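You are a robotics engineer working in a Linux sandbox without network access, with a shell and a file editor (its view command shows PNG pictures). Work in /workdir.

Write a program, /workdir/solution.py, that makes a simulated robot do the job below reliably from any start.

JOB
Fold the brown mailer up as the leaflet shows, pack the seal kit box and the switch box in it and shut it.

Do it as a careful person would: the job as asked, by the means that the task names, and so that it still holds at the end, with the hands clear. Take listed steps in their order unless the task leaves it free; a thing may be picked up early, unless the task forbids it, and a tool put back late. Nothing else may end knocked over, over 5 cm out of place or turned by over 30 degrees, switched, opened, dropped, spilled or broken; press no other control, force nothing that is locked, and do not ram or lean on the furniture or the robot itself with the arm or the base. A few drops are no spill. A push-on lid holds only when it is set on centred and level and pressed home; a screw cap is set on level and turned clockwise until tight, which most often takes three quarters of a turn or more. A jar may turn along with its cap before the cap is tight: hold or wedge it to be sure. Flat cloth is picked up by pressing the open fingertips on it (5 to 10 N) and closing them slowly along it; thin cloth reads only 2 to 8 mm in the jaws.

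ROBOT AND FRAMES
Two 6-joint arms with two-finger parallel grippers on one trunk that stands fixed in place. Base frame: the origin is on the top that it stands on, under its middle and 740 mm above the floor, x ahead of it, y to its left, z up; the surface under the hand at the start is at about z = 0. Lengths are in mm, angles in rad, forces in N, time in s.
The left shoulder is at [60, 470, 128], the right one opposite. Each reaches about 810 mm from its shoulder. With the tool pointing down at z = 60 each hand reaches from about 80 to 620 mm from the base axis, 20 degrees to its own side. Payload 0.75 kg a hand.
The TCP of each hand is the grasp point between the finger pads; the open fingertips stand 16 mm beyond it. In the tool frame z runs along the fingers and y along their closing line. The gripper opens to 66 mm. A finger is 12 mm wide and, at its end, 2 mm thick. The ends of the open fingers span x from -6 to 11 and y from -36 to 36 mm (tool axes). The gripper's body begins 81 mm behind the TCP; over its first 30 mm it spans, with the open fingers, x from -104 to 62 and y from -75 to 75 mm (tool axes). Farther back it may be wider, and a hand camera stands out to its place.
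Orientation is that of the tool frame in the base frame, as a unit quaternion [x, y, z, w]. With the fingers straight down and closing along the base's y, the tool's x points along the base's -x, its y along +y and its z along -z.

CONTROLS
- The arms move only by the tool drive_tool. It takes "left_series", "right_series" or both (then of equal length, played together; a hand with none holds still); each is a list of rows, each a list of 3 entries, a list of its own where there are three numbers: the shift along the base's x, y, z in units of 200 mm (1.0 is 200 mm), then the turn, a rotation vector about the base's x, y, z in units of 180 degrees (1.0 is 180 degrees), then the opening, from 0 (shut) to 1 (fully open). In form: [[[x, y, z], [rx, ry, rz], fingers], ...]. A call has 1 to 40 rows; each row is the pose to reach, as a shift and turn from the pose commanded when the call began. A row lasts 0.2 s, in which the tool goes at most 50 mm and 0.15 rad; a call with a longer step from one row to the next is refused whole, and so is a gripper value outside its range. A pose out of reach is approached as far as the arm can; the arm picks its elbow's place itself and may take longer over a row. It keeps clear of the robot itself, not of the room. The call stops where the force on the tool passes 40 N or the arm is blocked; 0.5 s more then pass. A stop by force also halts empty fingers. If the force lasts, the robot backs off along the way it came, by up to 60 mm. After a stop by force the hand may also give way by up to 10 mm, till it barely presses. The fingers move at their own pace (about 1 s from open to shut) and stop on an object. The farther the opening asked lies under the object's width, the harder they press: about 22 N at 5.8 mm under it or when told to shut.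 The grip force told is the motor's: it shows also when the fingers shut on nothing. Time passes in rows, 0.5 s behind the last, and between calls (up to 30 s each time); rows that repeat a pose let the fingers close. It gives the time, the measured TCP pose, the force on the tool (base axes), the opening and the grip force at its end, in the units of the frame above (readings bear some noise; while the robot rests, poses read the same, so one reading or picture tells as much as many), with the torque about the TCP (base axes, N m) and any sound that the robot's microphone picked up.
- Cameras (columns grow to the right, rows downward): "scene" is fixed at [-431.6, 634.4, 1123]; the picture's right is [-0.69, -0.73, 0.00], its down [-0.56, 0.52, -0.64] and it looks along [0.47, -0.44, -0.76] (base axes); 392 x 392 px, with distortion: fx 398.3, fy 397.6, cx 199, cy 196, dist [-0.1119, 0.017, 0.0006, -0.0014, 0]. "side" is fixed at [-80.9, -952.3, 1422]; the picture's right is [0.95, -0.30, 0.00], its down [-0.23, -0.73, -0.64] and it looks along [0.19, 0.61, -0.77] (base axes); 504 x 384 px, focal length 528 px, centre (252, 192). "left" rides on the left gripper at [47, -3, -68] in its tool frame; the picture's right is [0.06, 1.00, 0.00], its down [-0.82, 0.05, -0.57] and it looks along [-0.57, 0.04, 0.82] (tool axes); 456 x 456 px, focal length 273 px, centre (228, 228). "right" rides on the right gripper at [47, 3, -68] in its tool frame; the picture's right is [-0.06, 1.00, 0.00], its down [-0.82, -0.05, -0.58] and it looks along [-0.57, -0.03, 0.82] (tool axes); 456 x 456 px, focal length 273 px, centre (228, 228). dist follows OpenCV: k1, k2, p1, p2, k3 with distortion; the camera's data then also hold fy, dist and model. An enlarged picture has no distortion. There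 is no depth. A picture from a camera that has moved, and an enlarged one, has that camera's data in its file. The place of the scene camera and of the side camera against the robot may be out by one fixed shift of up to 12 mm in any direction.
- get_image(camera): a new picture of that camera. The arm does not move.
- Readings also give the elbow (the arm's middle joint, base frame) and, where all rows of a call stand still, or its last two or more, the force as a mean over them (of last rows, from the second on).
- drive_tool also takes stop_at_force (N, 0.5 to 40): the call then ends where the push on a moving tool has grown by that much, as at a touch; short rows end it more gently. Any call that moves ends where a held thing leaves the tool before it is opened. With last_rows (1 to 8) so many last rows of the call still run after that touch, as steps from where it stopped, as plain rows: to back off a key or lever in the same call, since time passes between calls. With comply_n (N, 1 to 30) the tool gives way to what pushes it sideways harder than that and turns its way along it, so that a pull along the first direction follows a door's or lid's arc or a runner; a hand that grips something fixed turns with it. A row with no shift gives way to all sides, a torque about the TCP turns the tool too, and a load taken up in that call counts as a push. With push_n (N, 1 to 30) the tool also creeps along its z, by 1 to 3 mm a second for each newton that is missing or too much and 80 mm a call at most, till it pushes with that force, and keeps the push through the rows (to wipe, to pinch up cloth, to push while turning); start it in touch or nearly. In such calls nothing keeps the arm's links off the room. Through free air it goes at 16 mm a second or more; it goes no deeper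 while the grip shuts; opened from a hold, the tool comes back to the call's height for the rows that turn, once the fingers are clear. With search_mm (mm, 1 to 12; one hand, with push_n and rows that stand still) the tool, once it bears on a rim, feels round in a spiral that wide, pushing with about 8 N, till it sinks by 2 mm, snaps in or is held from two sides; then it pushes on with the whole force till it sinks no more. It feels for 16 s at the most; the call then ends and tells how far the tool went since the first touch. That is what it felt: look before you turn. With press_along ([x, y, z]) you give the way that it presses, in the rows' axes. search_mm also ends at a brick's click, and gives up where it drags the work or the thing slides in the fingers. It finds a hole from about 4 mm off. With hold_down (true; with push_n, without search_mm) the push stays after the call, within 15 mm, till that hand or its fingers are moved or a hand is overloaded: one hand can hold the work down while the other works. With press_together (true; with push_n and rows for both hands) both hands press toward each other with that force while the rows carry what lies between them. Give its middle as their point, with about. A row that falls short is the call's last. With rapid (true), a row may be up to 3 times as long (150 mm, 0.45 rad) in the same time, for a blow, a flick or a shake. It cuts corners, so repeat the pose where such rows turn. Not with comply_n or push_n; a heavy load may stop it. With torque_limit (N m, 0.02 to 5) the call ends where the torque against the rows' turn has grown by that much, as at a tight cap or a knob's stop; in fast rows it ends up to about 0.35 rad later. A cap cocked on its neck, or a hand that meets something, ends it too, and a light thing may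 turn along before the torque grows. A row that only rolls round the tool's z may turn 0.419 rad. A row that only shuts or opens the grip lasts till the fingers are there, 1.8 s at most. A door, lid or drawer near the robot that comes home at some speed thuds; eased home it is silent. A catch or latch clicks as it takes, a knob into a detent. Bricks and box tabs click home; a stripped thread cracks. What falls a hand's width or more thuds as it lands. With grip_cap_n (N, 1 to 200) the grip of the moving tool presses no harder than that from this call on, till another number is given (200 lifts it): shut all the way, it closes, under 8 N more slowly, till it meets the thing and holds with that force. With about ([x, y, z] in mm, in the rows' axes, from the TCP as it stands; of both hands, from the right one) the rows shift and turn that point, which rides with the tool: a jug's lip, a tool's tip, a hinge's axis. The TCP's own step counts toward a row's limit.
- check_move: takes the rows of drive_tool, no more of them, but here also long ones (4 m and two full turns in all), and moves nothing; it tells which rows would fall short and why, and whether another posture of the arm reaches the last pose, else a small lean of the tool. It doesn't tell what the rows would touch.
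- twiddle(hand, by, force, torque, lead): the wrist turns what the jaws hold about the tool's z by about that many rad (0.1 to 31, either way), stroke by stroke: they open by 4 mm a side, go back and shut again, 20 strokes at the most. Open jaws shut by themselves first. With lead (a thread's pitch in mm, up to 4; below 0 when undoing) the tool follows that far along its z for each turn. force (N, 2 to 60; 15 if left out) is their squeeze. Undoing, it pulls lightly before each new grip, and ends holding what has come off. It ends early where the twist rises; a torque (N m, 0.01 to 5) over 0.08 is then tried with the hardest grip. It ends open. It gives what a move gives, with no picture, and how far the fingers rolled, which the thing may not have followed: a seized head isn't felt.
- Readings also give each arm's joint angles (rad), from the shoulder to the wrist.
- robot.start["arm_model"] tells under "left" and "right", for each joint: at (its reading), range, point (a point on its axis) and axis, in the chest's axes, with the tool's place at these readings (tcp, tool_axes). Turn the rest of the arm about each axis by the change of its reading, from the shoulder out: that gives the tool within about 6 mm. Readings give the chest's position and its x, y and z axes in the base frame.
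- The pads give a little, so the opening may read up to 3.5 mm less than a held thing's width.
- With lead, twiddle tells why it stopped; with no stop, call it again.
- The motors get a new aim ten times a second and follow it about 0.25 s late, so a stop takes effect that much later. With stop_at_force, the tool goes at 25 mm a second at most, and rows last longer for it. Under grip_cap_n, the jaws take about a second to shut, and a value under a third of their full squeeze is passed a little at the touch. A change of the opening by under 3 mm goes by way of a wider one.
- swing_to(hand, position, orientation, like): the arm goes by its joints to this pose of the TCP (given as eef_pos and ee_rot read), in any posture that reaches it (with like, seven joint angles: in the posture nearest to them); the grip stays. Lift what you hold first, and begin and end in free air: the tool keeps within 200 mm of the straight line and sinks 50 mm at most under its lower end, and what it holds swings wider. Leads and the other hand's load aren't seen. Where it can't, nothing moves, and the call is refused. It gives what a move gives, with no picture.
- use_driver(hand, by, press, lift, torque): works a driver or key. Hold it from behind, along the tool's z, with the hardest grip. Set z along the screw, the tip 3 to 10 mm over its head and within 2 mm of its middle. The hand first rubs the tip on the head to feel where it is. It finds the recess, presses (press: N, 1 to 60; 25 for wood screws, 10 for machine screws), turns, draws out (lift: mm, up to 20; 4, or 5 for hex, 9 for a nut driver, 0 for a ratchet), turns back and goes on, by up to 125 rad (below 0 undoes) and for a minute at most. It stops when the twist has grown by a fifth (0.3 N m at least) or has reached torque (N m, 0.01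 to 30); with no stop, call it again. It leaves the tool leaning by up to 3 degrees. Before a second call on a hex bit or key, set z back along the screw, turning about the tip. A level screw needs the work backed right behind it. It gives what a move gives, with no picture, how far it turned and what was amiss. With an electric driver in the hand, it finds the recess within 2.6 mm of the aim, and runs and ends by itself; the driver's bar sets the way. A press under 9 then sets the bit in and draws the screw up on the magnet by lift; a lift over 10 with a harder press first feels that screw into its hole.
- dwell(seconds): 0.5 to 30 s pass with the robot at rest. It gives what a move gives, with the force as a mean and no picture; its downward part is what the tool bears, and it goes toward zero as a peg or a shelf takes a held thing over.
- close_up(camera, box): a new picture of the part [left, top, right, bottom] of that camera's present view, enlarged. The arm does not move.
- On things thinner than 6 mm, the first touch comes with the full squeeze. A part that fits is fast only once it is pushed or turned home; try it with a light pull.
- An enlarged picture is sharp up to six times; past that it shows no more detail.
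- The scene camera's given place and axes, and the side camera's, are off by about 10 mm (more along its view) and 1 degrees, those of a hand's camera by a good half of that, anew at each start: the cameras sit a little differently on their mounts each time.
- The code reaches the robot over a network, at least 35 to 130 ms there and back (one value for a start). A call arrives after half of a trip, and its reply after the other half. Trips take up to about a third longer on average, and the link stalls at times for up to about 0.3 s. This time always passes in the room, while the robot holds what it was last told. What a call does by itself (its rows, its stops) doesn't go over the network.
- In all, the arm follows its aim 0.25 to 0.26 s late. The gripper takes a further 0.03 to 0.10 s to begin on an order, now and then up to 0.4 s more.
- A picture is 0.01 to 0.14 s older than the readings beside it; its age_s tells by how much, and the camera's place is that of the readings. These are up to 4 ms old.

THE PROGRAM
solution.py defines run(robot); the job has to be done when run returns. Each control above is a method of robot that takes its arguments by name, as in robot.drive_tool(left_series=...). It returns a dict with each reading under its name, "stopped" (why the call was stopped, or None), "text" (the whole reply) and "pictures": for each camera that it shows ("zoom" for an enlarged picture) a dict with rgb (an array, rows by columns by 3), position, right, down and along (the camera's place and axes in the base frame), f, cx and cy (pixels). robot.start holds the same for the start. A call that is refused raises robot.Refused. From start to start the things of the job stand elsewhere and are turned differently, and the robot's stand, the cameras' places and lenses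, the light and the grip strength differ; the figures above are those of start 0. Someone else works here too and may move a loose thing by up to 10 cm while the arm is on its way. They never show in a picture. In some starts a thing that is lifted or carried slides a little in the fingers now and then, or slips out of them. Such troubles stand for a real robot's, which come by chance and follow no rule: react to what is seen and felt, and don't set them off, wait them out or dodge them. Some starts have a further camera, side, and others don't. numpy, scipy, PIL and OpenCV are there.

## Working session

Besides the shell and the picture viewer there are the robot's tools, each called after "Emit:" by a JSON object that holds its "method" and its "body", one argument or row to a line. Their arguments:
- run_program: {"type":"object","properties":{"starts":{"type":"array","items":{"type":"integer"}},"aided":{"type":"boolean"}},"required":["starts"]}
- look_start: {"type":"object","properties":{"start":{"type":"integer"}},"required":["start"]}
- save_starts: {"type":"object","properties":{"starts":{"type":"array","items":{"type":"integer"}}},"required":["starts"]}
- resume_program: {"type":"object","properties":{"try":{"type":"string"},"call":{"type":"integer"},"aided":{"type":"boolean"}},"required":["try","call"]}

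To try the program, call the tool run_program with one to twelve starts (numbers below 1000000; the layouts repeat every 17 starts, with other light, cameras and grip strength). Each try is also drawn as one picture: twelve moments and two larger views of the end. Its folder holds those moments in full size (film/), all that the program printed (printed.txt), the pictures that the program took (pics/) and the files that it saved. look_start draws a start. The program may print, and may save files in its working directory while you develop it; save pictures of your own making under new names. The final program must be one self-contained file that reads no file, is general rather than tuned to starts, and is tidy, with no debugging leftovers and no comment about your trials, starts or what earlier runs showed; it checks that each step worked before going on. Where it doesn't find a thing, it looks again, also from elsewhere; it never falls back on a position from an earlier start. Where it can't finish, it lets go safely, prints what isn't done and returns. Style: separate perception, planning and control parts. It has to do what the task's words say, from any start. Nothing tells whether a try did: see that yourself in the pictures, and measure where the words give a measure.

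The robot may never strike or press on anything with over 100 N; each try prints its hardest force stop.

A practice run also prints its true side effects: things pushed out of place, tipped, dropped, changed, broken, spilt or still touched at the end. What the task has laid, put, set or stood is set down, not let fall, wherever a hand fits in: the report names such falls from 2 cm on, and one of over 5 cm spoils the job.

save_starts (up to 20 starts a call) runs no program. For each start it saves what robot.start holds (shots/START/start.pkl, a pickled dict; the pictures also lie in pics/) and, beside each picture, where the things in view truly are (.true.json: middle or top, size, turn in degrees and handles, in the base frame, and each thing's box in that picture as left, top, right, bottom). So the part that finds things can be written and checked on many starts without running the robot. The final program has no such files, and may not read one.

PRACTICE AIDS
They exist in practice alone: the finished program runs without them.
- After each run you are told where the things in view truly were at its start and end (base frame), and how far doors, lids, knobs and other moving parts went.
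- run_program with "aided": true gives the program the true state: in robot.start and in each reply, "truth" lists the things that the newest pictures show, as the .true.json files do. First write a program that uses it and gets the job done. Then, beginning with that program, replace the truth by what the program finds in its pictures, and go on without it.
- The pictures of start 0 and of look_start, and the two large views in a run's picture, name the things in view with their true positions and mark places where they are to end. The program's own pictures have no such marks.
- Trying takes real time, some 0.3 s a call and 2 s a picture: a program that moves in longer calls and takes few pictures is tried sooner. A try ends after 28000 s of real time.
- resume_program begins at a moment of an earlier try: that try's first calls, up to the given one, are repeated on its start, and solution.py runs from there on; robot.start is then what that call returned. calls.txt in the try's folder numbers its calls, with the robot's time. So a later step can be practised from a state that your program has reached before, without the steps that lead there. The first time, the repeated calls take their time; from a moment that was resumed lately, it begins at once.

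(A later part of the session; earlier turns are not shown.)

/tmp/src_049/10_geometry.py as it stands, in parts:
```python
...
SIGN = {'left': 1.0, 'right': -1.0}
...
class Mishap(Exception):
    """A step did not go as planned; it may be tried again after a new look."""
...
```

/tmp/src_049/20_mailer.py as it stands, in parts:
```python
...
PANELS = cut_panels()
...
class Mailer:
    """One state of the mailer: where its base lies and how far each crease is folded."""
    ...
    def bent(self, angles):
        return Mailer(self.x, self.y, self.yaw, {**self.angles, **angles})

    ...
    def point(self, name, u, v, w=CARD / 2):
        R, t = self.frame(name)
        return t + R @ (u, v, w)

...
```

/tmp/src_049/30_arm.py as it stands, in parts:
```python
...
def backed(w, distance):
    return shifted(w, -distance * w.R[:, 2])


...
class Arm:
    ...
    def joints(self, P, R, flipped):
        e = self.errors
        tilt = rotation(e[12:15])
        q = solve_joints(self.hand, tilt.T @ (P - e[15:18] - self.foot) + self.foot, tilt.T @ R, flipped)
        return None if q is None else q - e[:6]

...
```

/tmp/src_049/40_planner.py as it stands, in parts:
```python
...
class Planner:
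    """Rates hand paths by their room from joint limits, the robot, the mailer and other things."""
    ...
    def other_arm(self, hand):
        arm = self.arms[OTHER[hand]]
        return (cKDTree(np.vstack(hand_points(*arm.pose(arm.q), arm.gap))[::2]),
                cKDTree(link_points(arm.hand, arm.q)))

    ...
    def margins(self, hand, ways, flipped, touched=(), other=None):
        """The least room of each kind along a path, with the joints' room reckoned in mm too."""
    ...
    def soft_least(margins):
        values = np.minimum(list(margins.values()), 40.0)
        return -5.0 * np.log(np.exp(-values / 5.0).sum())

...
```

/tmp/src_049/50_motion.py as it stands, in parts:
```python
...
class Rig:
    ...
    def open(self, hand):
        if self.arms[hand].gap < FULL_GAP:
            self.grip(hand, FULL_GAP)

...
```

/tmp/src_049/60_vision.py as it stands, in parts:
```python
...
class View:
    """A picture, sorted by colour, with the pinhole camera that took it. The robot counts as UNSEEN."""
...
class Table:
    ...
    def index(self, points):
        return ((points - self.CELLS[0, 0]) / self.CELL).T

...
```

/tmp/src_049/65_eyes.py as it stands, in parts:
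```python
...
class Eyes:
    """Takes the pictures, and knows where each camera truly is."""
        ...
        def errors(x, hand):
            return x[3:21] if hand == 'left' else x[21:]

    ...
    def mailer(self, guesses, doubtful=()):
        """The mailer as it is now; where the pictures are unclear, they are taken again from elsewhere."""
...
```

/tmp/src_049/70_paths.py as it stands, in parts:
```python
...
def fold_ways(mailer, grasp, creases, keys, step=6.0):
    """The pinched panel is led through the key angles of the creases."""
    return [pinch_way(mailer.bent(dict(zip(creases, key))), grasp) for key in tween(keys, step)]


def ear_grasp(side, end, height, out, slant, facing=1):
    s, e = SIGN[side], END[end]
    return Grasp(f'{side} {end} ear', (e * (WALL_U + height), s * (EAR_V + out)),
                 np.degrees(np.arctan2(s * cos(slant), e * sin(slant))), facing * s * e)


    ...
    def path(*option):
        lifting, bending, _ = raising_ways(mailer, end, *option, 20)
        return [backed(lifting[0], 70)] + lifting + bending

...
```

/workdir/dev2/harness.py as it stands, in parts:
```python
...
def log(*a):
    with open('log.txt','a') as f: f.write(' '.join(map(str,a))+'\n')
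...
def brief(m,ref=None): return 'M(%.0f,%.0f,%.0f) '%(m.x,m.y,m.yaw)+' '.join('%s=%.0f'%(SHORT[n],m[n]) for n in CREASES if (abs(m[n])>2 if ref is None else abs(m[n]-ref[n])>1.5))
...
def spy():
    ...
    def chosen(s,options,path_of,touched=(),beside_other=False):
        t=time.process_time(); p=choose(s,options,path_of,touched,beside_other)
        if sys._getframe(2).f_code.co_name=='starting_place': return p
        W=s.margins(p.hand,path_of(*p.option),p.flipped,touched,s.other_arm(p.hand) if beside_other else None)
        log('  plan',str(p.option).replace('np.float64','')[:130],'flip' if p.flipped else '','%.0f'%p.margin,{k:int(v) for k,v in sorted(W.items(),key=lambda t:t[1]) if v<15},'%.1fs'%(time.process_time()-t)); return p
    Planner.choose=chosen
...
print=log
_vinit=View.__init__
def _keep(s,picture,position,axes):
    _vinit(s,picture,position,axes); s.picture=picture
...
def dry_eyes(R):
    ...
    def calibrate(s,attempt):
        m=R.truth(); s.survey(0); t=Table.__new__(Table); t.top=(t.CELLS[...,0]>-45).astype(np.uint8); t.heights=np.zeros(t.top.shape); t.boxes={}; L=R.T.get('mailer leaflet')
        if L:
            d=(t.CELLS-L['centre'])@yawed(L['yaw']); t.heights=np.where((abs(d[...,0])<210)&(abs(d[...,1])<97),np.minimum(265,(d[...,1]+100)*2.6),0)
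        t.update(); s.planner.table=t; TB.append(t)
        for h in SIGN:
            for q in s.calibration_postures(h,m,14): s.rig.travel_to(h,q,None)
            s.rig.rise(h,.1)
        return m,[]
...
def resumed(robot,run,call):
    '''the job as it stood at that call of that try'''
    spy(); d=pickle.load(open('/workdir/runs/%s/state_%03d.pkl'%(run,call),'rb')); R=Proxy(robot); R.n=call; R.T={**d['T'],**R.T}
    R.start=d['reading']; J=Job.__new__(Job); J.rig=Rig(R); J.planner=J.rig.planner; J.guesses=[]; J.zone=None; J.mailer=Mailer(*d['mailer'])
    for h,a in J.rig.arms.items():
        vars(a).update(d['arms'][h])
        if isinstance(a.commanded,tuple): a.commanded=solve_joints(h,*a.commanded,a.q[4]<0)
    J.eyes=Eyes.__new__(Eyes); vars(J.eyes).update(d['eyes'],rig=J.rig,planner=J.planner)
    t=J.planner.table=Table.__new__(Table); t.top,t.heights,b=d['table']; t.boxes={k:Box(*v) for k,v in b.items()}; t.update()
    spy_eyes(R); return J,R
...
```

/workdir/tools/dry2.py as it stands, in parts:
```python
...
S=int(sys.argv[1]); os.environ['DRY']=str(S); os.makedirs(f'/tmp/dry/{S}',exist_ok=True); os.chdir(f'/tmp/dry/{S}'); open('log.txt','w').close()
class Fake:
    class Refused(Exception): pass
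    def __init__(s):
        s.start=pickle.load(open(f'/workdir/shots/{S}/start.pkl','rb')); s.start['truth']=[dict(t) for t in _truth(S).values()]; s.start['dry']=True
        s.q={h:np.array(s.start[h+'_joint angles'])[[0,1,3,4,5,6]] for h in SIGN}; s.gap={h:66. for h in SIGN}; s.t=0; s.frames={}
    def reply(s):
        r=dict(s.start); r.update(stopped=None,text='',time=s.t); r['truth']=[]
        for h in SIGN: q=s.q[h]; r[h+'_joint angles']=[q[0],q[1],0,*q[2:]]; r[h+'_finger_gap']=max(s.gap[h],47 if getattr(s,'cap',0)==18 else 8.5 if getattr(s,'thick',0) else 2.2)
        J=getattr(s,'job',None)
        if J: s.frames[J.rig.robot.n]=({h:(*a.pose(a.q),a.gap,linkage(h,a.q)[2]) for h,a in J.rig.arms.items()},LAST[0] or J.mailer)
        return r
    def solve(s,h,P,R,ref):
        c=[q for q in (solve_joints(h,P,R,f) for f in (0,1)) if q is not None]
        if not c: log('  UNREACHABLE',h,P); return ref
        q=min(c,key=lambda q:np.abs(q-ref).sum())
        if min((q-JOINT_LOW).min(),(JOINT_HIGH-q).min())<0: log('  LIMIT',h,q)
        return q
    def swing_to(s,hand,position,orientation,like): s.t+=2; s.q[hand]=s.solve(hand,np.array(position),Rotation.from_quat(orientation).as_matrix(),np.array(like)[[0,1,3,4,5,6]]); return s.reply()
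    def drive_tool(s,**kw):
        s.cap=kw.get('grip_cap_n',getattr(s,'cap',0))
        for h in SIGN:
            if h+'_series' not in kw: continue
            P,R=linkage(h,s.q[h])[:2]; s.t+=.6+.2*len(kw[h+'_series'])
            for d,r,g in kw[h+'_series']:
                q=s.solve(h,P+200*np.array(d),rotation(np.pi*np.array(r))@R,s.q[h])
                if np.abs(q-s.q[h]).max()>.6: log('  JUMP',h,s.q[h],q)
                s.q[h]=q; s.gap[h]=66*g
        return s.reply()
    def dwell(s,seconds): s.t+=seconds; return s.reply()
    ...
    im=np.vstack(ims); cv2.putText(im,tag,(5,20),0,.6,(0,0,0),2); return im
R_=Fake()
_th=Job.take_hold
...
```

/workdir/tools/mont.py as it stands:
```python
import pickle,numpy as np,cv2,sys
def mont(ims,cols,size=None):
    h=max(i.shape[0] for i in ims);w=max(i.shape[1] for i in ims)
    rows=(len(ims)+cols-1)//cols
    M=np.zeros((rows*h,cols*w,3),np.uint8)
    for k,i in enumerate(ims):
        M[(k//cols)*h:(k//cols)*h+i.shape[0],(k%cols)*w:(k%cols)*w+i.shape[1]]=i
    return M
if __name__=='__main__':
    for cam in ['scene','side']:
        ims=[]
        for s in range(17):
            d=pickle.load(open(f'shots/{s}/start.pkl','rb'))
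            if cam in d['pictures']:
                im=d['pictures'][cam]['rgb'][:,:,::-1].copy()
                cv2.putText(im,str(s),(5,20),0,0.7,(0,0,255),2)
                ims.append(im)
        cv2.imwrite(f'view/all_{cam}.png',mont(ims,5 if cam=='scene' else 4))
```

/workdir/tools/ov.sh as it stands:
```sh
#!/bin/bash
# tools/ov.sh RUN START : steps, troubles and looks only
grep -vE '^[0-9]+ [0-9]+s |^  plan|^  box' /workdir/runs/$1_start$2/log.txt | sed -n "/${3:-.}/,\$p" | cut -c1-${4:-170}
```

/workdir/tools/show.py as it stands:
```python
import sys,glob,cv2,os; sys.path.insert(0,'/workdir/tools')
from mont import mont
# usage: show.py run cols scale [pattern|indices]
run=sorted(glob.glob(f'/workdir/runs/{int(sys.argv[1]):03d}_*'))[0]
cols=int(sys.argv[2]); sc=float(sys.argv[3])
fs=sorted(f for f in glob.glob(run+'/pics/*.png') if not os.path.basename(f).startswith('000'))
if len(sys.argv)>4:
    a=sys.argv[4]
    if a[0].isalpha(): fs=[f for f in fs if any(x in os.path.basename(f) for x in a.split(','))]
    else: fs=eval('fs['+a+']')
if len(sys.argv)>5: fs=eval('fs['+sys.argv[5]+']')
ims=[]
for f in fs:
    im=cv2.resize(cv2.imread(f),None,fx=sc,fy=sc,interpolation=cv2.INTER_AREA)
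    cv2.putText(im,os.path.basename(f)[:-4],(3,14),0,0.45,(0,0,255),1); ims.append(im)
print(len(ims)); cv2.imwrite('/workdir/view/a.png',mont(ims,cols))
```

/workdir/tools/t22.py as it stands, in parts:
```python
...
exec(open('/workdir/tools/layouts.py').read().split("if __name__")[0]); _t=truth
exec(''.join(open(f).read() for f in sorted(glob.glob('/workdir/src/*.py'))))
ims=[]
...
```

```bash
cd /workdir && tools/ov.sh 049 18 'raising the back' 200;  tools/ov.sh 049 26 'raising the back' 200
```

```text
#### raising the back wall at call 192
  look M(79,171,-13) lbe=20 lo=3 li=-5 | d(0.5,-0.2,-0.6) li=-5/-0 share 0.88 0.9s
  look M(282,2,-3) ba=83 lfe=2 lo=2 li=-3 rbe=-2 | d(-1.6,-2.6,-0.6)  share 0.81 3.3s
#### raising the front wall at call 252
  look M(286,13,-5) ba=80 lbe=2 li=-2 rbe=-3 rfe=20 | d(-1.7,-1.9,-0.6)  share 0.83 1.1s
  look M(283,2,1) ba=76 fr=85 li=-3 rbe=-3 | d(-2.3,-2.5,-0.5)  share 0.79 2.9s
#### folding the left back ear in at call 311
  look M(282,1,1) ba=77 fr=85 lbe=77 lo=2 li=-3 rbe=-2 | d(-1.8,-2.2,-0.6) li=-3/0 share 0.82 1.2s
#### folding the right back ear in at call 339
  look M(281,2,1) ba=76 fr=84 lbe=77 lo=2 li=-4 rbe=77 | d(-2.2,-2.4,-0.6) li=-4/0 share 0.84 1.2s
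#### folding the left front ear in at call 368
  look M(280,2,1) ba=76 fr=84 lbe=77 lfe=83 lo=3 li=-5 rbe=77 | d(-2.4,-2.0,-0.7) li=-5/0 share 0.85 1.2s
#### folding the right front ear in at call 396
  look M(279,3,1) ba=76 fr=82 lbe=77 lfe=83 lo=2 li=-4 rbe=76 rfe=82 | d(-2.2,-2.1,-0.7) li=-4/0 share 0.85 1.2s
#### lifting the left flap at call 424
  look M(277,1,1) ba=75 fr=81 lbe=77 lfe=86 lo=34 li=-4 rbe=76 rfe=81 | d(-2.2,-2.0,-0.7) li=-4/1 share 0.85 1.3s
#### lifting the right flap at call 456
  look M(275,3,1) ba=75 fr=80 lbe=76 lfe=86 lo=33 li=-4 rbe=77 rfe=82 ro=30 ri=3 | d(-2.1,-2.0,-0.6) li=-4/1 share 0.85 1.2s
#### rolling the left wall at call 484
  look M(273,1,2) ba=87 fr=88 lbe=88 lfe=89 lo=89 lt=90 li=89 rbe=77 rfe=80 ro=24 ri=3 | d(-2.2,-2.7,-0.6) lt=90/81 li=89/98 share 0.92 2.6s
#### rolling the right wall at call 531
  look M(273,2,2) ba=87 li=-3 fr=86 lbe=86 lfe=88 lo=89 lt=90 li=89 rbe=88 rfe=89 ro=89 rt=90 ri=92 | d(-1.6,-2.1,-0.6) lbe=86/90 lt=90/82 li=89/97 rt=90/81 ri=92/98 share 0.89 2.8s
#### packing the seal kit box at call 574
  look M(273,2,2) ba=87 li=-3 fr=86 lbe=85 lfe=86 lo=89 lt=90 li=89 rbe=85 rfe=88 ro=89 rt=90 ri=92 | d(-1.8,-1.8,-0.6) lbe=85/90 lfe=86/90 lt=90/82 li=89/97 rbe=85/90 rt=90/81 ri=92/98 share 0.89 0.4
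#### packing the switch box at call 599
  look M(273,2,2) ba=87 li=-3 fr=86 lbe=84 lfe=84 lo=89 lt=90 li=89 rbe=83 rfe=85 ro=89 rt=90 ri=92 | d(-1.6,-1.9,-0.6) lbe=84/90 lfe=84/90 lt=90/82 li=89/97 rbe=83/90 rfe=85/90 rt=90/81 ri=92/98 shar
#### folding the left wing in at call 624
  look M(273,2,3) ba=89 tu=-13 fr=86 lw=90 lbe=86 lfe=85 lo=89 lt=90 li=90 rbe=83 rfe=83 ro=89 rt=90 ri=93 | d(-1.2,-1.9,-0.6) lbe=86/90 lfe=85/90 lt=90/83 li=90/97 rbe=83/90 rfe=83/90 rt=90/81 ri=93/
#### folding the right wing in at call 656
  look M(270,1,3) ba=89 li=5 tu=-17 fr=86 lw=90 lbe=85 lfe=84 lo=90 lt=90 li=89 rw=90 rbe=83 rfe=82 ro=89 rt=89 ri=93 | d(-1.7,-1.7,-0.7) lbe=85/90 lfe=84/90 lt=90/83 li=89/97 rbe=83/90 rfe=82/90 rt=8
#### folding the tuck in at call 684
  look M(346,-32,30) ba=90 li=4 tu=44 fr=86 lw=91 lbe=97 lfe=81 lo=90 lt=102 li=91 rw=90 rbe=85 rfe=86 ro=88 rt=54 ri=93 | d(-3.1,-1.4,-0.9) lbe=97/90 lfe=81/90 lt=102/83 li=91/97 rbe=85/90 rt=54/81 r
#### bringing the mailer back at call 715
  look M(287,-1,-0) ba=89 li=5 tu=48 fr=86 lw=90 lbe=98 lfe=80 lo=89 lt=102 li=92 rw=91 rbe=84 rfe=84 ro=89 rt=54 ri=93 | d(-1.6,-2.5,-0.6) lbe=98/90 lfe=80/90 lt=102/83 li=92/97 rbe=84/90 rfe=84/90 r
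#### lifting the right flap at call 733
lifting the right flap: stopped in row 4 (right hand): the force on the tool passed its limit at 45 N (the readings are from after the stop); the commanded pose is now the measured one
  look M(293,2,0) ba=89 li=5 tu=48 fr=86 lw=90 lbe=98 lfe=78 lo=89 lt=102 li=93 rw=90 rbe=84 rfe=83 ro=89 rt=54 ri=92 | d(-2.0,-2.3,-0.7) lbe=98/90 lfe=78/90 lt=102/83 rbe=84/90 rfe=83/90 rt=54/94 ri=
#### lifting the right flap at call 749
lifting the right flap: stopped in row 4 (right hand): the force on the tool passed its limit at 45 N (the readings are from after the stop); the commanded pose is now the measured one
  look M(299,4,1) ba=89 li=5 tu=48 fr=86 lw=90 lbe=99 lfe=77 lo=89 lt=102 li=93 rw=90 rbe=84 rfe=82 ro=89 rt=54 ri=92 | d(-2.2,-2.3,-0.7) lbe=99/90 lfe=77/90 lt=102/83 rbe=84/90 rfe=82/90 rt=54/94 ri=
#### lifting the right flap at call 766
lifting the right flap: stopped in row 4 (right hand): the force on the tool passed its limit at 43 N (the readings are from after the stop); the commanded pose is now the measured one
  look M(307,5,1) ba=89 li=6 tu=48 fr=86 lw=89 lbe=100 lfe=77 lo=89 lt=102 li=94 rw=90 rbe=84 rfe=82 ro=89 rt=53 ri=92 | d(-1.8,-2.4,-0.6) lbe=100/90 lfe=77/90 lt=102/83 rbe=84/90 rfe=82/90 rt=53/94 r
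FAILED lifting the right flap keeps failing
#### raising the back wall at call 170
  look M(132,99,-4) lbe=22 lo=2 li=-4 | d(1.1,0.2,0.1) li=-4/-0 share 0.76 0.9s
  look M(283,3,-3) ba=83 lo=3 li=-4 rbe=-3 | d(0.7,1.8,0.3) li=-4/1 share 0.74 3.4s
#### raising the front wall at call 225
  look M(286,14,-4) ba=80 lbe=2 rbe=-4 rfe=21 | d(1.0,0.4,0.1)  share 0.75 1.1s
  look M(282,2,2) ba=77 fr=85 rbe=-5 | d(0.7,0.2,0.1) rbe=-5/-1 share 0.82 2.9s
#### folding the left back ear in at call 285
  look M(280,2,2) ba=77 fr=85 lbe=78 rbe=-5 | d(1.0,0.9,0.1) rbe=-5/-1 share 0.82 1.1s
#### folding the right back ear in at call 313
  look M(281,3,2) ba=77 fr=85 lbe=78 rbe=77 | d(0.7,0.7,0.1)  share 0.85 1.3s
#### folding the left front ear in at call 342
  look M(280,2,2) ba=77 fr=84 lbe=77 lfe=84 rbe=77 | d(0.7,0.2,0.1)  share 0.85 1.3s
#### folding the right front ear in at call 370
  look M(279,4,2) ba=77 fr=83 lbe=78 lfe=84 rbe=77 rfe=82 | d(0.7,0.9,0.2)  share 0.84 1.3s
#### lifting the left flap at call 398
  look M(279,2,2) ba=75 fr=83 lbe=78 lfe=86 lo=31 rbe=76 rfe=81 | d(1.0,1.1,0.1)  share 0.86 1.3s
#### lifting the right flap at call 426
  look M(277,4,2) ba=75 fr=81 lbe=76 lfe=87 lo=32 rbe=77 rfe=83 ro=30 ri=3 | d(0.8,0.3,0.1)  share 0.85 1.3s
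#### rolling the left wall at call 456
  look M(298,-3,3) ba=78 li=-4 fr=85 lbe=78 lfe=89 lo=50 lt=49 li=65 rbe=76 rfe=84 ro=24 ri=3 | d(0.9,1.0,0.2) ba=78/82 li=-4/-0 lw=1/47 lt=49/41 li=65/72 share 0.72 2.6s
#### rolling the left wall at call 502
  look M(304,-2,-1) ba=83 fr=85 lw=70 lbe=80 lfe=86 lo=12 lt=90 li=10 rbe=77 rfe=78 ro=13 | d(1.0,1.1,0.3) lt=90/34 li=10/69 share 0.81 11.7s
#### rolling the left wall at call 555
  look M(307,-2,-6) ba=83 li=2 fr=85 lw=70 lbe=79 lfe=82 lo=11 lt=90 li=14 rbe=78 rfe=80 ro=13 ri=2 | d(0.8,0.5,0.3) lt=90/38 li=14/70 share 0.81 2.8s
#### rolling the left wall at call 607
  look M(310,-3,-10) ba=83 fr=86 lw=72 lbe=79 lfe=82 lo=20 lt=50 li=56 rbe=73 rfe=83 ro=12 ri=2 | d(1.0,1.2,0.1) lo=20/12 lt=50/39 li=56/70 share 0.80 2.8s
FAILED rolling the left wall keeps failing
```

```bash
cd /workdir && cat > tools/lg.sh <<'E'
#!/bin/bash
# tools/lg.sh RUN START from-pattern lines width : the log without swings and idle lines
cat /workdir/runs/$1_start$2/log.txt | sed -n "/${3:-.}/,\$p" | grep -vE '^[0-9]+ [0-9]+s (sw|dw) .*\) $' | sed -E 's/^([0-9]+) [0-9]+s dr /\1 /; s/ \(the readings.*//' | head -${4:-40} | cut -c1-${5:-150}
E
tools/lg.sh 049 26 'left wall at call 456' 36 190; echo; tools/lg.sh 049 19 'rolling the left wall' 32 190
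```

```text
#### rolling the left wall at call 456
  plan ('right', 10)  -9 {'right inner': -8, 'right top': 2, 'right wing': 3, 'right outer': 6} 0.0s
460 r e3/0 F[0 0 2] g66.1/0 M(276,3,2) 
461 r e5/2 F[-1 0 16] g65.5/0 M(276,3,2) 
462 r e4/2 F[-1 -4 15] g59.9/0 M(276,3,2) ba=77 fr=85
463 r e4/1 F[-1 -4 13] g54.5/0 M(276,3,2) ba=81
464 r e4/1 F[ 0 -1 13] g48.7/0 M(276,3,2) ba=84 fr=88 rbe=82 rfe=84
465 r e4/1 F[ 0 -3 14] g43.3/0 M(276,3,2) ba=86 fr=90 ro=30
  plan ('left', -1, 8, -26)  -6 {'left wing': -2, 'lid': -1, 'shoulder': 7, 'tuck': 8} 0.8s
466 l e8/1 F[ 1 -1 0] g0.1/25 M(276,3,2) 
467 744s sw l e0/0 F[ 4 -2 0] g0.1/26 M(276,3,2) lo=29
468 l e1/0 F[-2 3 0] g0.1/26 M(276,3,2) 
469 l e67/20 F[-3 3 0] g10.1/0 M(276,3,2) lfe=89 lo=82 lt=5 li=4
470 l e13/2 F[-1 12 9] g66.0/1 M(279,1,0) lw=3 lbe=90 lo=90 lt=59 li=11 rbe=88
471 l e37/7 F[ 0 13 22] g27.4/18 M(283,-15,-2) ba=89 lw=14 lo=85 lt=46 li=89 rbe=113 rfe=99
472 l e37/7 F[ 1 14 24] g26.2/30 M(283,-15,-2) 
473 l e37/6 F[10 -6 20] g23.5/28 M(283,-15,-2) 
474 l e37/6 F[ 9 -7 20] g21.0/28 M(283,-15,-2) lw=17 li=93
475 l e41/7 F[-2 12 24] g20.2/31 M(284,-16,-3) lw=22 li=97
476 l e40/6 F[12 -8 24] g18.3/25 M(284,-16,-3) 
477 l e39/6 F[ 9 -9 19] g14.9/33 M(284,-15,-3) lw=30 lt=42 li=109
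478 l e41/8 F[ 0 7 22] g11.3/21 M(285,-15,-3) ba=86 lw=50 lo=90 lt=37 li=129 rbe=110 rfe=95
479 l e40/7 F[ 12 -11 22] g10.3/33 M(285,-15,-3) lt=41
480 l e38/6 F[ 11 -11 23] g10.3/33 M(283,-13,-2) lw=46 rbe=107
481 l e39/6 F[ 3 -2 26] g9.4/33 M(283,-13,-2) lw=76 lt=49 li=125
482 l e39/7 F[ 3 0 25] g9.1/33 M(283,-13,-2) lw=95 lt=56 li=122
483 l e37/6 F[ 10 -13 21] g10.2/33 M(282,-12,-2) lw=63
484 l e36/6 F[ 9 -13 20] g10.4/33 M(282,-12,-1) lw=48
485 l e37/6 F[-4 8 22] g9.8/32 M(283,-12,-2) lw=71 lt=61 li=118 rfe=89
486 l e21/3 F[-3 2 13] g24.0/0 M(286,-13,-6) ba=82 li=109 rw=-7 rbe=107 rfe=87
487 l e4/1 F[ 0 -6 -4] g25.0/3 M(290,0,-5) ba=85 rw=-2 rbe=104 tilt12 z21
488 l e6/2 F[-2 -8 0] g13.3/33 M(288,6,-4) li=113 rbe=77 ro=28 tilt12 z22
489 l e4/2 F[-3 -6 1] g11.0/33 M(288,4,-3) li=117 tilt8 z16
490 l e9/2 F[-2 -6 1] g9.5/33 M(288,2,-3) lt=62 tilt5 z10
491 l e11/2 F[ -2 -8 -10] g13.6/33 M(288,16,-2) lt=44 li=126 tilt17 z30
492 r e3/0 F[ 1 0 -3] g43.4/0 M(296,5,0) lw=88 lt=57 li=122 tilt5 z59

#### rolling the left wall at call 543
  plan ('right', 4) flip -12 {'right inner': -10, 'right top': -2, 'right outer': 1, 'right wing': 5} 0.0s
548 r e2/0 F[1 1 2] g65.9/0 M(285,-3,-1) 
549 r e6/1 F[-2 -1 15] g64.8/0 M(285,-3,-1) 
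550 r e5/1 F[ 0 -3 10] g59.5/0 M(285,-3,-1) ba=75 fr=80 rbe=78
551 r e3/1 F[-1 -4 12] g54.5/0 M(285,-3,-1) ba=78 rbe=81
552 r e2/1 F[-1 -4 12] g49.1/0 M(285,-3,-1) ba=80 fr=84 rbe=86 rfe=86
553 r e2/1 F[-1 -2 12] g43.0/0 M(285,-3,-1) ba=83 fr=86 rbe=88
  plan ('left', 1, -8, -26) flip -2 {'joints': 3, 'left wing': 3, 'lid': 4} 0.7s
554 l e8/1 F[0 0 0] g0.0/15 M(285,-3,-1) 
558 l e1/0 F[-2 3 2] g0.0/14 M(285,-2,-1) 
559 l e71/21 F[-4 4 1] g6.5/0 M(285,-2,-1) lfe=88 lo=79 lt=5 li=4
560 l e4/1 F[-2 2 2] g65.9/1 M(285,-2,-1) lbe=89 lo=88 lt=68 li=12
561 l e4/1 F[-1 2 1] g23.1/1 M(286,-9,-1) lo=90 lt=90 li=73 rbe=98 rfe=94
562 l e4/0 F[-2 6 1] g20.0/21 M(286,-9,-1) li=76
563 l e5/1 F[ 4 -8 1] g13.5/20 M(286,-9,-1) lt=73 li=100
564 l e5/1 F[ 4 -11  1] g10.6/20 M(285,-7,-1) lt=69 li=110 rbe=96 rfe=91
565 l e4/1 F[-2 5 4] g8.7/21 M(285,-4,-1) lt=78 li=102 rbe=92 rfe=84
566 l e5/1 F[-3 5 3] g8.6/21 M(285,-4,-1) lt=80 li=100 NOTE ['heard: click, click']
567 l e1/0 F[ 3 -5 0] g23.8/0 M(285,-4,-1) 
568 l e2/0 F[ 0 1 -3] g23.8/0 M(285,-4,-1) 
569 l e2/0 F[ 2 -2 -1] g0.0/17 M(285,-4,-1) 
570 l e2/1 F[ 0 -1 3] g0.0/16 M(285,-4,-1) 
571 l e2/1 F[ 0 -2 21] g0.0/17 M(285,-4,-1) 
572 l e2/0 F[ 0 -1 -3] g0.0/17 M(285,-4,-1) 
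573 r e2/0 F[ 0 0 -3] g43.9/0 M(285,-4,-1) rbe=77
574 l e3/0 F[ 1 -3 -1] g66.1/0 M(285,-4,-1) 
579 r e5/1 F[ 2 2 -1] g66.2/0 M(286,-4,-1) 
  look M(283,-3,-1) ba=85 fr=87 lbe=89 lfe=91 lo=89 lt=90 li=87 rbe=75 rfe=83 ro=31 ri=-3 | d(-2.1,1.3,0.0) lt=90/80 li=87/99 ri=-3/1 share 0.89 2.8s
#### rolling the right wall at call 585
  plan ('left', 1, 8)  16 {} 0.0s
589 l e1/0 F[ 0 -1 2] g30.2/0 M(285,-4,-1) 
```

```bash
cd /workdir && for s in 18 19 20 24 26; do echo "== $s"; awk '/^####/{h=$0} /^  plan/&&h~/rolling/{print substr(h,14,12) $0} /^  look/&&h~/lifting the right|rolling the left/{print substr($0,1,60)}' runs/049_start$s/log.txt | cut -c1-170; done; python tools/show.py 49 4 0.5 x >/dev/null; ls runs/049_start26 runs/049_start26/film | head -40 | tr '\n' ' '
```

```text
== 18
  look M(275,3,1) ba=75 fr=80 lbe=76 lfe=86 lo=33 li=-4 rbe=
the left wal  plan ('right', 10) flip -9 {'right inner': -8, 'right top': 2, 'right wing': 3, 'right outer': 6} 0.0s
the left wal  plan ('left', 1, -8, -26) flip -3 {'joints': 3, 'left wing': 4, 'lid': 4, 'shoulder': 7} 0.7s
  look M(273,1,2) ba=87 fr=88 lbe=88 lfe=89 lo=89 lt=90 li=8
the right wa  plan ('left', 1, 8)  15 {} 0.1s
the right wa  plan ('right', 1, -8, -26) flip 2 {'joints': 5, 'right wing': 12, 'lid': 13} 0.8s
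  look M(293,2,0) ba=89 li=5 tu=48 fr=86 lw=90 lbe=98 lfe=78
  look M(299,4,1) ba=89 li=5 tu=48 fr=86 lw=90 lbe=99 lfe=77
  look M(307,5,1) ba=89 li=6 tu=48 fr=86 lw=89 lbe=100 lfe=7
== 19
  look M(284,-2,-1) ba=73 fr=77 lbe=78 lfe=86 lo=33 li=-5 rb
the left wal  plan ('right', 4) flip -12 {'right inner': -10, 'right top': -2, 'right outer': 1, 'right wing': 5} 0.0s
the left wal  plan ('left', 1, -8, -26) flip -2 {'joints': 3, 'left wing': 3, 'lid': 4} 0.7s
  look M(283,-3,-1) ba=85 fr=87 lbe=89 lfe=91 lo=89 lt=90 li
the right wa  plan ('left', 1, 8)  16 {} 0.0s
the right wa  plan ('right', 1, -12, -26) flip -0 {'joints': 6, 'right wing': 9, 'lid': 9, 'things': 10, 'shoulder': 11, 'right top': 12, 'right inner': 14} 0.8s
== 20
  look M(281,4,-0) ba=74 fr=78 lbe=77 lfe=84 lo=32 rbe=76 rf
the left wal  plan ('right', 4) flip -12 {'right inner': -10, 'right top': -2, 'right outer': 1, 'right wing': 4} 0.0s
the left wal  plan ('left', 1, -8, -26) flip -2 {'left wing': 3, 'joints': 3, 'lid': 3, 'shoulder': 13} 0.8s
  look M(279,3,0) ba=86 fr=87 lbe=88 lfe=90 lo=89 lt=90 li=8
the right wa  plan ('left', 1, 8)  16 {} 0.1s
the right wa  plan ('right', 1, -12, -26) flip -1 {'joints': 2, 'right wing': 7, 'lid': 8, 'right top': 12, 'right inner': 14, 'shoulder': 14} 0.8s
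== 24
  look M(283,4,-1) ba=75 li=-3 fr=76 lbe=75 lfe=85 lo=32 rbe
the left wal  plan ('right', 7) flip -13 {'right inner': -11, 'right top': -2, 'right outer': 4, 'right wing': 5} 0.0s
the left wal  plan ('left', 1, -8, -26) flip -0 {'left wing': 5, 'lid': 6, 'joints': 7} 0.8s
  look M(284,4,-0) ba=87 fr=86 lbe=89 lfe=90 lo=89 lt=90 li=
the right wa  plan ('left', 1, 8)  17 {} 0.1s
the right wa  plan ('right', 1, -8, -26) flip 1 {'joints': 2, 'right wing': 12, 'shoulder': 13, 'lid': 13} 0.8s
== 26
  look M(277,4,2) ba=75 fr=81 lbe=76 lfe=87 lo=32 rbe=77 rfe
the left wal  plan ('right', 10)  -9 {'right inner': -8, 'right top': 2, 'right wing': 3, 'right outer': 6} 0.0s
the left wal  plan ('left', -1, 8, -26)  -6 {'left wing': -2, 'lid': -1, 'shoulder': 7, 'tuck': 8} 0.8s
  look M(298,-3,3) ba=78 li=-4 fr=85 lbe=78 lfe=89 lo=50 lt=
the left wal  plan ('right', 10)  0 {'right wing': 4, 'right inner': 8, 'right top': 9, 'right outer': 11} 0.0s
the left wal  plan ('left', 1, -12, -26) flip -6 {'left wing': -2, 'lid': 0, 'joints': 3, 'left top': 12, 'tuck': 14, 'shoulder': 14, 'left inner': 14} 0.9s
  look M(304,-2,-1) ba=83 fr=85 lw=70 lbe=80 lfe=86 lo=12 lt
the left wal  plan ('right', 4) flip 3 {'right wing': 4} 0.0s
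the left wal  plan ('left', -1, -8, -26)  -8 {'left wing': -2, 'lid': -1, 'tuck': -1, 'front': 5, 'wrist': 12} 0.8s
  look M(307,-2,-6) ba=83 li=2 fr=85 lw=70 lbe=79 lfe=82 lo=
the left wal  plan ('right', 4) flip 3 {'right wing': 4} 0.0s
the left wal  plan ('left', -1, -8, -26)  -8 {'left wing': -2, 'lid': -1, 'tuck': -1, 'front': 5} 0.8s
  look M(310,-3,-10) ba=83 fr=86 lw=72 lbe=79 lfe=82 lo=20 l
runs/049_start26: box_132.pkl box_135.pkl box_146.pkl box_149.pkl box_154.pkl box_160.pkl box_163.pkl calib.pkl calls.txt film film.png log.txt look_143.pkl look_170.pkl look_202.pkl look_225.pkl look_258.pkl look_285.pkl look_313.pkl look_342.pkl look_370.pkl look_398.pkl look_426.pkl look_456.pkl look_502.pkl look_555.pkl look_607.pkl look_659.pkl pics printed.txt solution.py state_143.pkl state_170.pkl state_225.pkl state_285.pkl state_313.pkl state_342.pkl state_370.pkl state_398.pkl Traceback (most recent call last):
  File "/workdir/tools/show.py", line 16, in <module>
    print(len(ims)); cv2.imwrite('/workdir/view/a.png',mont(ims,cols))
                                                       ~~~~^^^^^^^^^^
  File "/workdir/tools/mont.py", line 3, in mont
    h=max(i.shape[0] for i in ims);w=max(i.shape[1] for i in ims)
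ValueError: max() iterable argument is empty
```

```bash
cd /workdir && cat > tools/st.py <<'E'
# offline: J=load('049_start26',456) gives the job at that state with a kinematic fake robot; ALL[0]=n prints the n best options of each plan
import sys,os,glob
src=''.join(open(f).read() for f in sorted(glob.glob('/workdir/src/*.py')))+open('/workdir/dev2/harness.py').read()
exec(src); os.makedirs('/tmp/st',exist_ok=True); os.chdir('/tmp/st')
import builtins; log=print=builtins.print
_d=open('/workdir/tools/dry2.py').read(); exec(_d[_d.index('class Fake'):_d.index('R_=Fake()')])
sys.path.insert(0,'/workdir/tools'); from mont import mont as _mont
ALL=[0]; _choose=Planner.choose
def _all(s,options,path_of,touched=(),beside_other=False):
    options=list(options); rows=[]
    if ALL[0]:
        for o in options:
            for f in (False,True):
                W=s.margins(o[0],path_of(*o),f,touched,s.other_arm(o[0]) if beside_other else None); rows.append((s.soft_least(W),o,f,W))
        for m,o,f,W in sorted(rows,key=lambda r:-r[0])[:ALL[0]]: print('    %.0f'%m,str(o).replace('np.float64','')[:110],'flip' if f else '',{k:int(v) for k,v in sorted(W.items(),key=lambda t:t[1]) if v<12})
    return _choose(s,options,path_of,touched,beside_other)
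Planner.choose=_all
def load(run,call):
    global spy,spy_eyes
    spy=lambda:None; spy_eyes=lambda R:None
    d=pickle.load(open('/workdir/runs/%s/state_%03d.pkl'%(run,call),'rb'))
    F=Fake.__new__(Fake); F.start=dict(d['reading'],dry=True,truth=[]); F.q={h:np.array(F.start[h+'_joint angles'])[[0,1,3,4,5,6]] for h in SIGN}; F.gap={h:66. for h in SIGN}; F.t=0; F.frames={}
    J,R=resumed(F,run,call); F.job=J; J.fake=F; J.T=d['T']
    Eyes.has_moved=lambda s,m:False; Eyes.hand_view=lambda s,h:None
    return J
def views_of(d):
    return [View(dict(rgb=cv2.imdecode(v['png'],1),f=v['f'],cx=v['c'][0],cy=v['c'][1]),v['position'],v['axes']) for v in d['views']]
def tried(f,*a):
    try: f(*a)
    except Mishap as e: print('MISHAP',e)
E
cat > /tmp/a.py <<'E'
exec(open('/workdir/tools/st.py').read())
ALL[0]=8
J=load('049_start26',456); print([np.degrees(a.errors[:6]).round(1) for a in J.rig.arms.values()]); J.fake.thick=1; tried(J.roll_wall,'left')
ALL[0]=30
J=load('049_start26',456);J.brace=lambda h:J.mailer.bent({'back': 91, 'front': 91}); 
def stop(*a,**k): raise Mishap('stop')
J.rig.grip=stop; tried(J.roll_wall,'left')
E
python /tmp/a.py | cut -c1-170
```

```text
[array([-1.2,  0.1, -0.1,  3.4,  0.3,  0.9]), array([-0.2, -0.2, -0.5,  1.5, -0.1, -1.2])]
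    -9 ('right', 10)  {'right inner': -8, 'right top': 2, 'right wing': 3, 'right outer': 6}
    -9 ('right', 10) flip {'right inner': -8, 'right top': 2, 'right wing': 3, 'right outer': 6}
    -11 ('right', 7)  {'right inner': -9, 'right top': -1, 'right outer': 4, 'right wing': 4}
    -11 ('right', 7) flip {'right inner': -9, 'right top': -1, 'right outer': 4, 'right wing': 4}
    -12 ('right', 4) flip {'right inner': -10, 'right top': -3, 'right outer': 1, 'right wing': 6}
    -12 ('right', 4)  {'right inner': -10, 'right top': -3, 'right outer': 1, 'right wing': 6}
    -6 ('left', -1, 8, -26)  {'left wing': -2, 'lid': -1, 'shoulder': 7, 'tuck': 8}
    -7 ('left', -1, 4, -18)  {'lid': -2, 'left wing': -2, 'tuck': 3, 'shoulder': 8}
    -7 ('left', -1, -4, -18)  {'left wing': -1, 'tuck': 0, 'lid': 0, 'shoulder': 6}
    -7 ('left', -1, 4, -26)  {'left wing': -3, 'lid': -2, 'tuck': 3, 'shoulder': 6}
    -9 ('left', -1, 8, -18)  {'left wing': -5, 'lid': -5, 'tuck': 5, 'shoulder': 10}
    -9 ('left', -1, -4, -26)  {'left wing': -6, 'lid': -1, 'tuck': 0, 'shoulder': 4, 'front': 8}
    -9 ('left', 1, -12, -26) flip {'left wing': -6, 'lid': -2, 'tuck': 3, 'joints': 3, 'shoulder': 7}
    -10 ('left', -1, -8, -18)  {'left wing': -5, 'lid': -3, 'tuck': -1, 'shoulder': 5, 'wrist': 6}
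    -6 ('left', -1, 8, -26)  {'left wing': -2, 'lid': -1, 'shoulder': 7, 'tuck': 8}
    -7 ('left', -1, 4, -18)  {'lid': -2, 'left wing': -2, 'tuck': 3, 'shoulder': 8}
    -7 ('left', -1, -4, -18)  {'left wing': -1, 'tuck': 0, 'lid': 0, 'shoulder': 6}
    -7 ('left', -1, 4, -26)  {'left wing': -3, 'lid': -2, 'tuck': 3, 'shoulder': 6}
    -9 ('left', -1, 8, -18)  {'left wing': -5, 'lid': -5, 'tuck': 5, 'shoulder': 10}
    -9 ('left', -1, -4, -26)  {'left wing': -6, 'lid': -1, 'tuck': 0, 'shoulder': 4, 'front': 8}
    -9 ('left', 1, -12, -26) flip {'left wing': -6, 'lid': -2, 'tuck': 3, 'joints': 3, 'shoulder': 7}
    -10 ('left', -1, -8, -18)  {'left wing': -5, 'lid': -3, 'tuck': -1, 'shoulder': 5, 'wrist': 6}
    -10 ('left', 1, -8, -26) flip {'joints': -8, 'left wing': 2, 'lid': 3, 'shoulder': 6}
    -10 ('left', -1, -8, -26)  {'left wing': -5, 'lid': -3, 'tuck': -1, 'shoulder': 2, 'front': 5, 'wrist': 5}
    -11 ('left', -1, -12, -18)  {'tuck': -5, 'left wing': -5, 'lid': -3, 'wrist': -2, 'shoulder': 3, 'front': 7}
    -12 ('left', 1, -12, -18) flip {'left wing': -8, 'tuck': -6, 'lid': -4, 'joints': 3, 'shoulder': 9}
    -13 ('left', -1, -12, -26)  {'left wing': -8, 'lid': -6, 'wrist': -3, 'shoulder': 1, 'front': 2, 'tuck': 2}
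    -14 ('left', 1, -8, -18) flip {'joints': -9, 'left wing': -9, 'lid': -3, 'shoulder': 8, 'tuck': 10}
    -36 ('left', 1, -4, -26) flip {'joints': -35, 'shoulder': 4, 'left wing': 10, 'lid': 11}
    -36 ('left', 1, -4, -18) flip {'joints': -36, 'left wing': 2, 'lid': 3, 'shoulder': 7}
    -100 ('left', 1, -12, -26)  {'reach': -100}
    -100 ('left', 1, -12, -18)  {'reach': -100}
    -100 ('left', 1, -8, -26)  {'reach': -100}
    -100 ('left', 1, -8, -18)  {'reach': -100}
    -100 ('left', 1, -4, -26)  {'reach': -100}
    -100 ('left', 1, -4, -18)  {'reach': -100}
    -100 ('left', 1, 4, -26)  {'reach': -100}
    -100 ('left', 1, 4, -26) flip {'reach': -100}
    -100 ('left', 1, 4, -18)  {'reach': -100}
    -100 ('left', 1, 4, -18) flip {'reach': -100}
    -100 ('left', 1, 8, -26)  {'reach': -100}
    -100 ('left', 1, 8, -26) flip {'reach': -100}
    -100 ('left', 1, 8, -18)  {'reach': -100}
    -100 ('left', 1, 8, -18) flip {'reach': -100}
MISHAP stop
```

```bash
cd /workdir && cat > /tmp/a.py <<'E'
exec(open('/workdir/tools/st.py').read())
def stop(*a,**k): raise Mishap('stop')
np.set_printoptions(precision=2)
for run,call in (('049_start23',318),('049_start19',None),('049_start18',311)):
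    if call is None: call=int(re.search(r'left back ear in at call (\d+)',open(f'/workdir/runs/{run}/log.txt').read()).group(1))
    ALL[0]=6
    J=load(run,call); J.hold_down=stop; print(brief(J.mailer)); tried(J.fold_ear,'left','back')
    m=J.mailer; ear='left back ear'
    if run[-2:]=='23':
      for sl in (28,44):
        g=ear_grasp('left','back',44,38,sl,1); W=fold_ways(m,g,('back',ear),[(m['back'],m[ear]),(78,35),(80,130)],20); W=[backed(W[0],70)]+W
        for w in W: print(J.rig.arms['left'].joints(w.P,w.R,False),w.P)
E
python /tmp/a.py | cut -c1-220
```

```text
M(283,-2,-1) ba=78 fr=85 lbe=-6 lfe=3
    -100 ('left', Grasp(panel='left back ear', point=(105.5, 133.0), slant=(62.0), facing=1.0))  {'reach': -100}
    -100 ('left', Grasp(panel='left back ear', point=(105.5, 133.0), slant=(62.0), facing=-1.0))  {'reach': -100}
    -100 ('left', Grasp(panel='left back ear', point=(105.5, 133.0), slant=(62.0), facing=-1.0)) flip {'reach': -100}
    -100 ('left', Grasp(panel='left back ear', point=(105.5, 133.0), slant=(50.00000000000001), facing=1.0)) flip {'reach': -100}
    -100 ('left', Grasp(panel='left back ear', point=(105.5, 133.0), slant=(50.00000000000001), facing=-1.0))  {'reach': -100}
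    -100 ('left', Grasp(panel='left back ear', point=(105.5, 133.0), slant=(50.00000000000001), facing=-1.0)) flip {'reach': -100}
MISHAP no hand has room for this
[ 0.24  0.36  2.01  1.3   1.21 -2.08] [378.85 203.76  83.43]
[ 0.41  0.45  1.99  1.44  1.08 -2.13] [364.21 142.56  52.78]
[ 0.48  0.32  2.18  1.67  0.86 -2.16] [352.17 142.62  55.4 ]
[ 0.6   0.2   2.33  1.98  0.62 -2.23] [340.44 139.79  57.9 ]
[ 0.77  0.12  2.4   2.5   0.38 -2.47] [329.69 134.21  60.12]
[ 1.05  0.1   2.37 -2.27  0.3   2.69] [317.34 122.62  62.41]
[ 1.25  0.2   2.19 -1.42  0.61  2.18] [309.31 107.7   63.66]
[ 1.34  0.36  1.91 -1.07  0.96  2.07] [306.45  91.07  63.81]
[ 1.35  0.57  1.56 -0.88  1.31  2.04] [309.04  74.54  62.92]
[ 1.31  0.81  1.14 -0.76  1.67  2.03] [316.78  59.92  61.18]
[ 0.36  0.28  1.86  1.    1.14 -1.73] [381.12 189.18 102.29]
[ 0.49  0.39  1.88  1.1   0.98 -1.78] [364.5  139.39  55.97]
[ 0.55  0.27  2.04  1.18  0.76 -1.65] [353.2  139.45  58.44]
[ 0.64  0.17  2.15  1.22  0.51 -1.46] [342.19 136.79  60.78]
[ 0.77  0.1   2.21  1.07  0.26 -1.05] [332.1  131.57  62.87]
[ 0.98  0.09  2.19 -0.41  0.2   0.79] [320.47 120.7   65.02]
[ 1.14  0.17  2.05 -0.74  0.54  1.45] [312.9  106.71  66.2 ]
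[ 1.23  0.31  1.82 -0.7   0.89  1.68] [310.17  91.12  66.35]
[ 1.25  0.5   1.53 -0.62  1.22  1.83] [312.55  75.63  65.53]
[ 1.23  0.71  1.17 -0.54  1.55  1.96] [319.77  61.92  63.9 ]
M(289,-2,-2) ba=76 fr=83 lbe=4 lo=2 li=-4 rbe=-3 rfe=4 ro=4 ri=-5
    -12 ('left', Grasp(panel='left back ear', point=(95.5, 138.0), slant=(62.0), facing=1.0)) flip {'things': -8, 'front': -4, 'left front ear': -3, 'joints': 10}
    -12 ('left', Grasp(panel='left back ear', point=(111.5, 125.0), slant=(62.0), facing=1.0)) flip {'things': -10, 'front': -2, 'left front ear': -1, 'wrist': 7, 'joints': 11}
    -12 ('left', Grasp(panel='left back ear', point=(95.5, 138.0), slant=(46.00000000000001), facing=1.0))  {'things': -10, 'front': -2, 'wrist': -1, 'left front ear': 2, 'left wing': 5, 'lid': 10}
    -13 ('left', Grasp(panel='left back ear', point=(105.5, 133.0), slant=(62.0), facing=1.0)) flip {'things': -10, 'front': -4, 'left front ear': -2, 'wrist': 9, 'joints': 10}
    -13 ('left', Grasp(panel='left back ear', point=(95.5, 138.0), slant=(42.0), facing=1.0))  {'things': -12, 'left wing': 0, 'lid': 3, 'front': 5, 'tuck': 6, 'wrist': 7, 'left front ear': 8}
    -14 ('left', Grasp(panel='left back ear', point=(111.5, 125.0), slant=(50.00000000000001), facing=1.0))  {'things': -12, 'wrist': -4, 'tuck': 9, 'front': 10, 'left wing': 11}
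MISHAP stop
M(283,2,1) ba=76 fr=85 li=-3 rbe=-3
    -6 ('left', Grasp(panel='left back ear', point=(105.5, 133.0), slant=(46.00000000000001), facing=1.0))  {'wrist': 0, 'things': 2, 'tuck': 2, 'lid': 5, 'front': 7, 'left wing': 8, 'left front ear': 10}
    -7 ('left', Grasp(panel='left back ear', point=(111.5, 125.0), slant=(62.0), facing=1.0)) flip {'front': -3, 'left front ear': -2, 'wrist': 7, 'joints': 8, 'things': 11}
    -7 ('left', Grasp(panel='left back ear', point=(111.5, 125.0), slant=(46.00000000000001), facing=1.0))  {'tuck': -1, 'things': 0, 'wrist': 1, 'lid': 3, 'left wing': 5}
    -7 ('left', Grasp(panel='left back ear', point=(105.5, 133.0), slant=(62.0), facing=1.0)) flip {'front': -3, 'left front ear': -2, 'joints': 7, 'wrist': 10}
    -7 ('left', Grasp(panel='left back ear', point=(105.5, 133.0), slant=(42.0), facing=1.0))  {'tuck': -2, 'things': -1, 'lid': 1, 'left wing': 3, 'wrist': 8}
    -8 ('left', Grasp(panel='left back ear', point=(95.5, 138.0), slant=(42.0), facing=1.0))  {'lid': -1, 'left wing': 0, 'things': 1, 'tuck': 2, 'front': 4, 'wrist': 5, 'left front ear': 8}
MISHAP stop
```

```bash
cd /workdir && cat > tools/tab.py <<'E'
# heights of the carved table: python tools/tab.py RUN start,start,...
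import sys; exec(open('/workdir/tools/st.py').read())
ims=[]
for s in sys.argv[2].split(','):
    f=sorted(glob.glob(f'/workdir/runs/{sys.argv[1]}_start{s}/state_*.pkl'))[-1]; d=pickle.load(open(f,'rb')); top,H,b=d['table']
    im=cv2.applyColorMap(np.clip(H*255/290,0,255).astype(np.uint8),cv2.COLORMAP_JET); im[H==0]=255; im[top==0]=200
    im=cv2.resize(im[::-1,::-1],None,fx=3,fy=3,interpolation=cv2.INTER_NEAREST); px=lambda x,y:(int((845-y)*.3),int((845-x)*.3))
    T=pickle.load(open(f'/workdir/runs/{sys.argv[1]}_start{s}/calib.pkl','rb'))
    for n,t in T['T'].items():
        if n in('mailer leaflet','stapler','tape dispenser','seal kit box','switch box'): cv2.circle(im,px(*t['centre'][:2]),4,(0,0,0),-1)
    m=Mailer(*T['blank'])
    for n,t in PANELS.items(): cv2.polylines(im,[np.array([px(*m.point(n,*p)[:2]) for p in t.outline])],True,(0,110,200),1)
    cv2.circle(im,px(288,0),3,(255,0,255),-1); cv2.putText(im,s,(5,20),0,.7,(0,0,0),2); ims.append(im[:300])
cv2.imwrite('/workdir/view/a.png',_mont(ims,3))
E
python tools/tab.py 049 23,19,18,22,26,17
```

```text
(no output)
```

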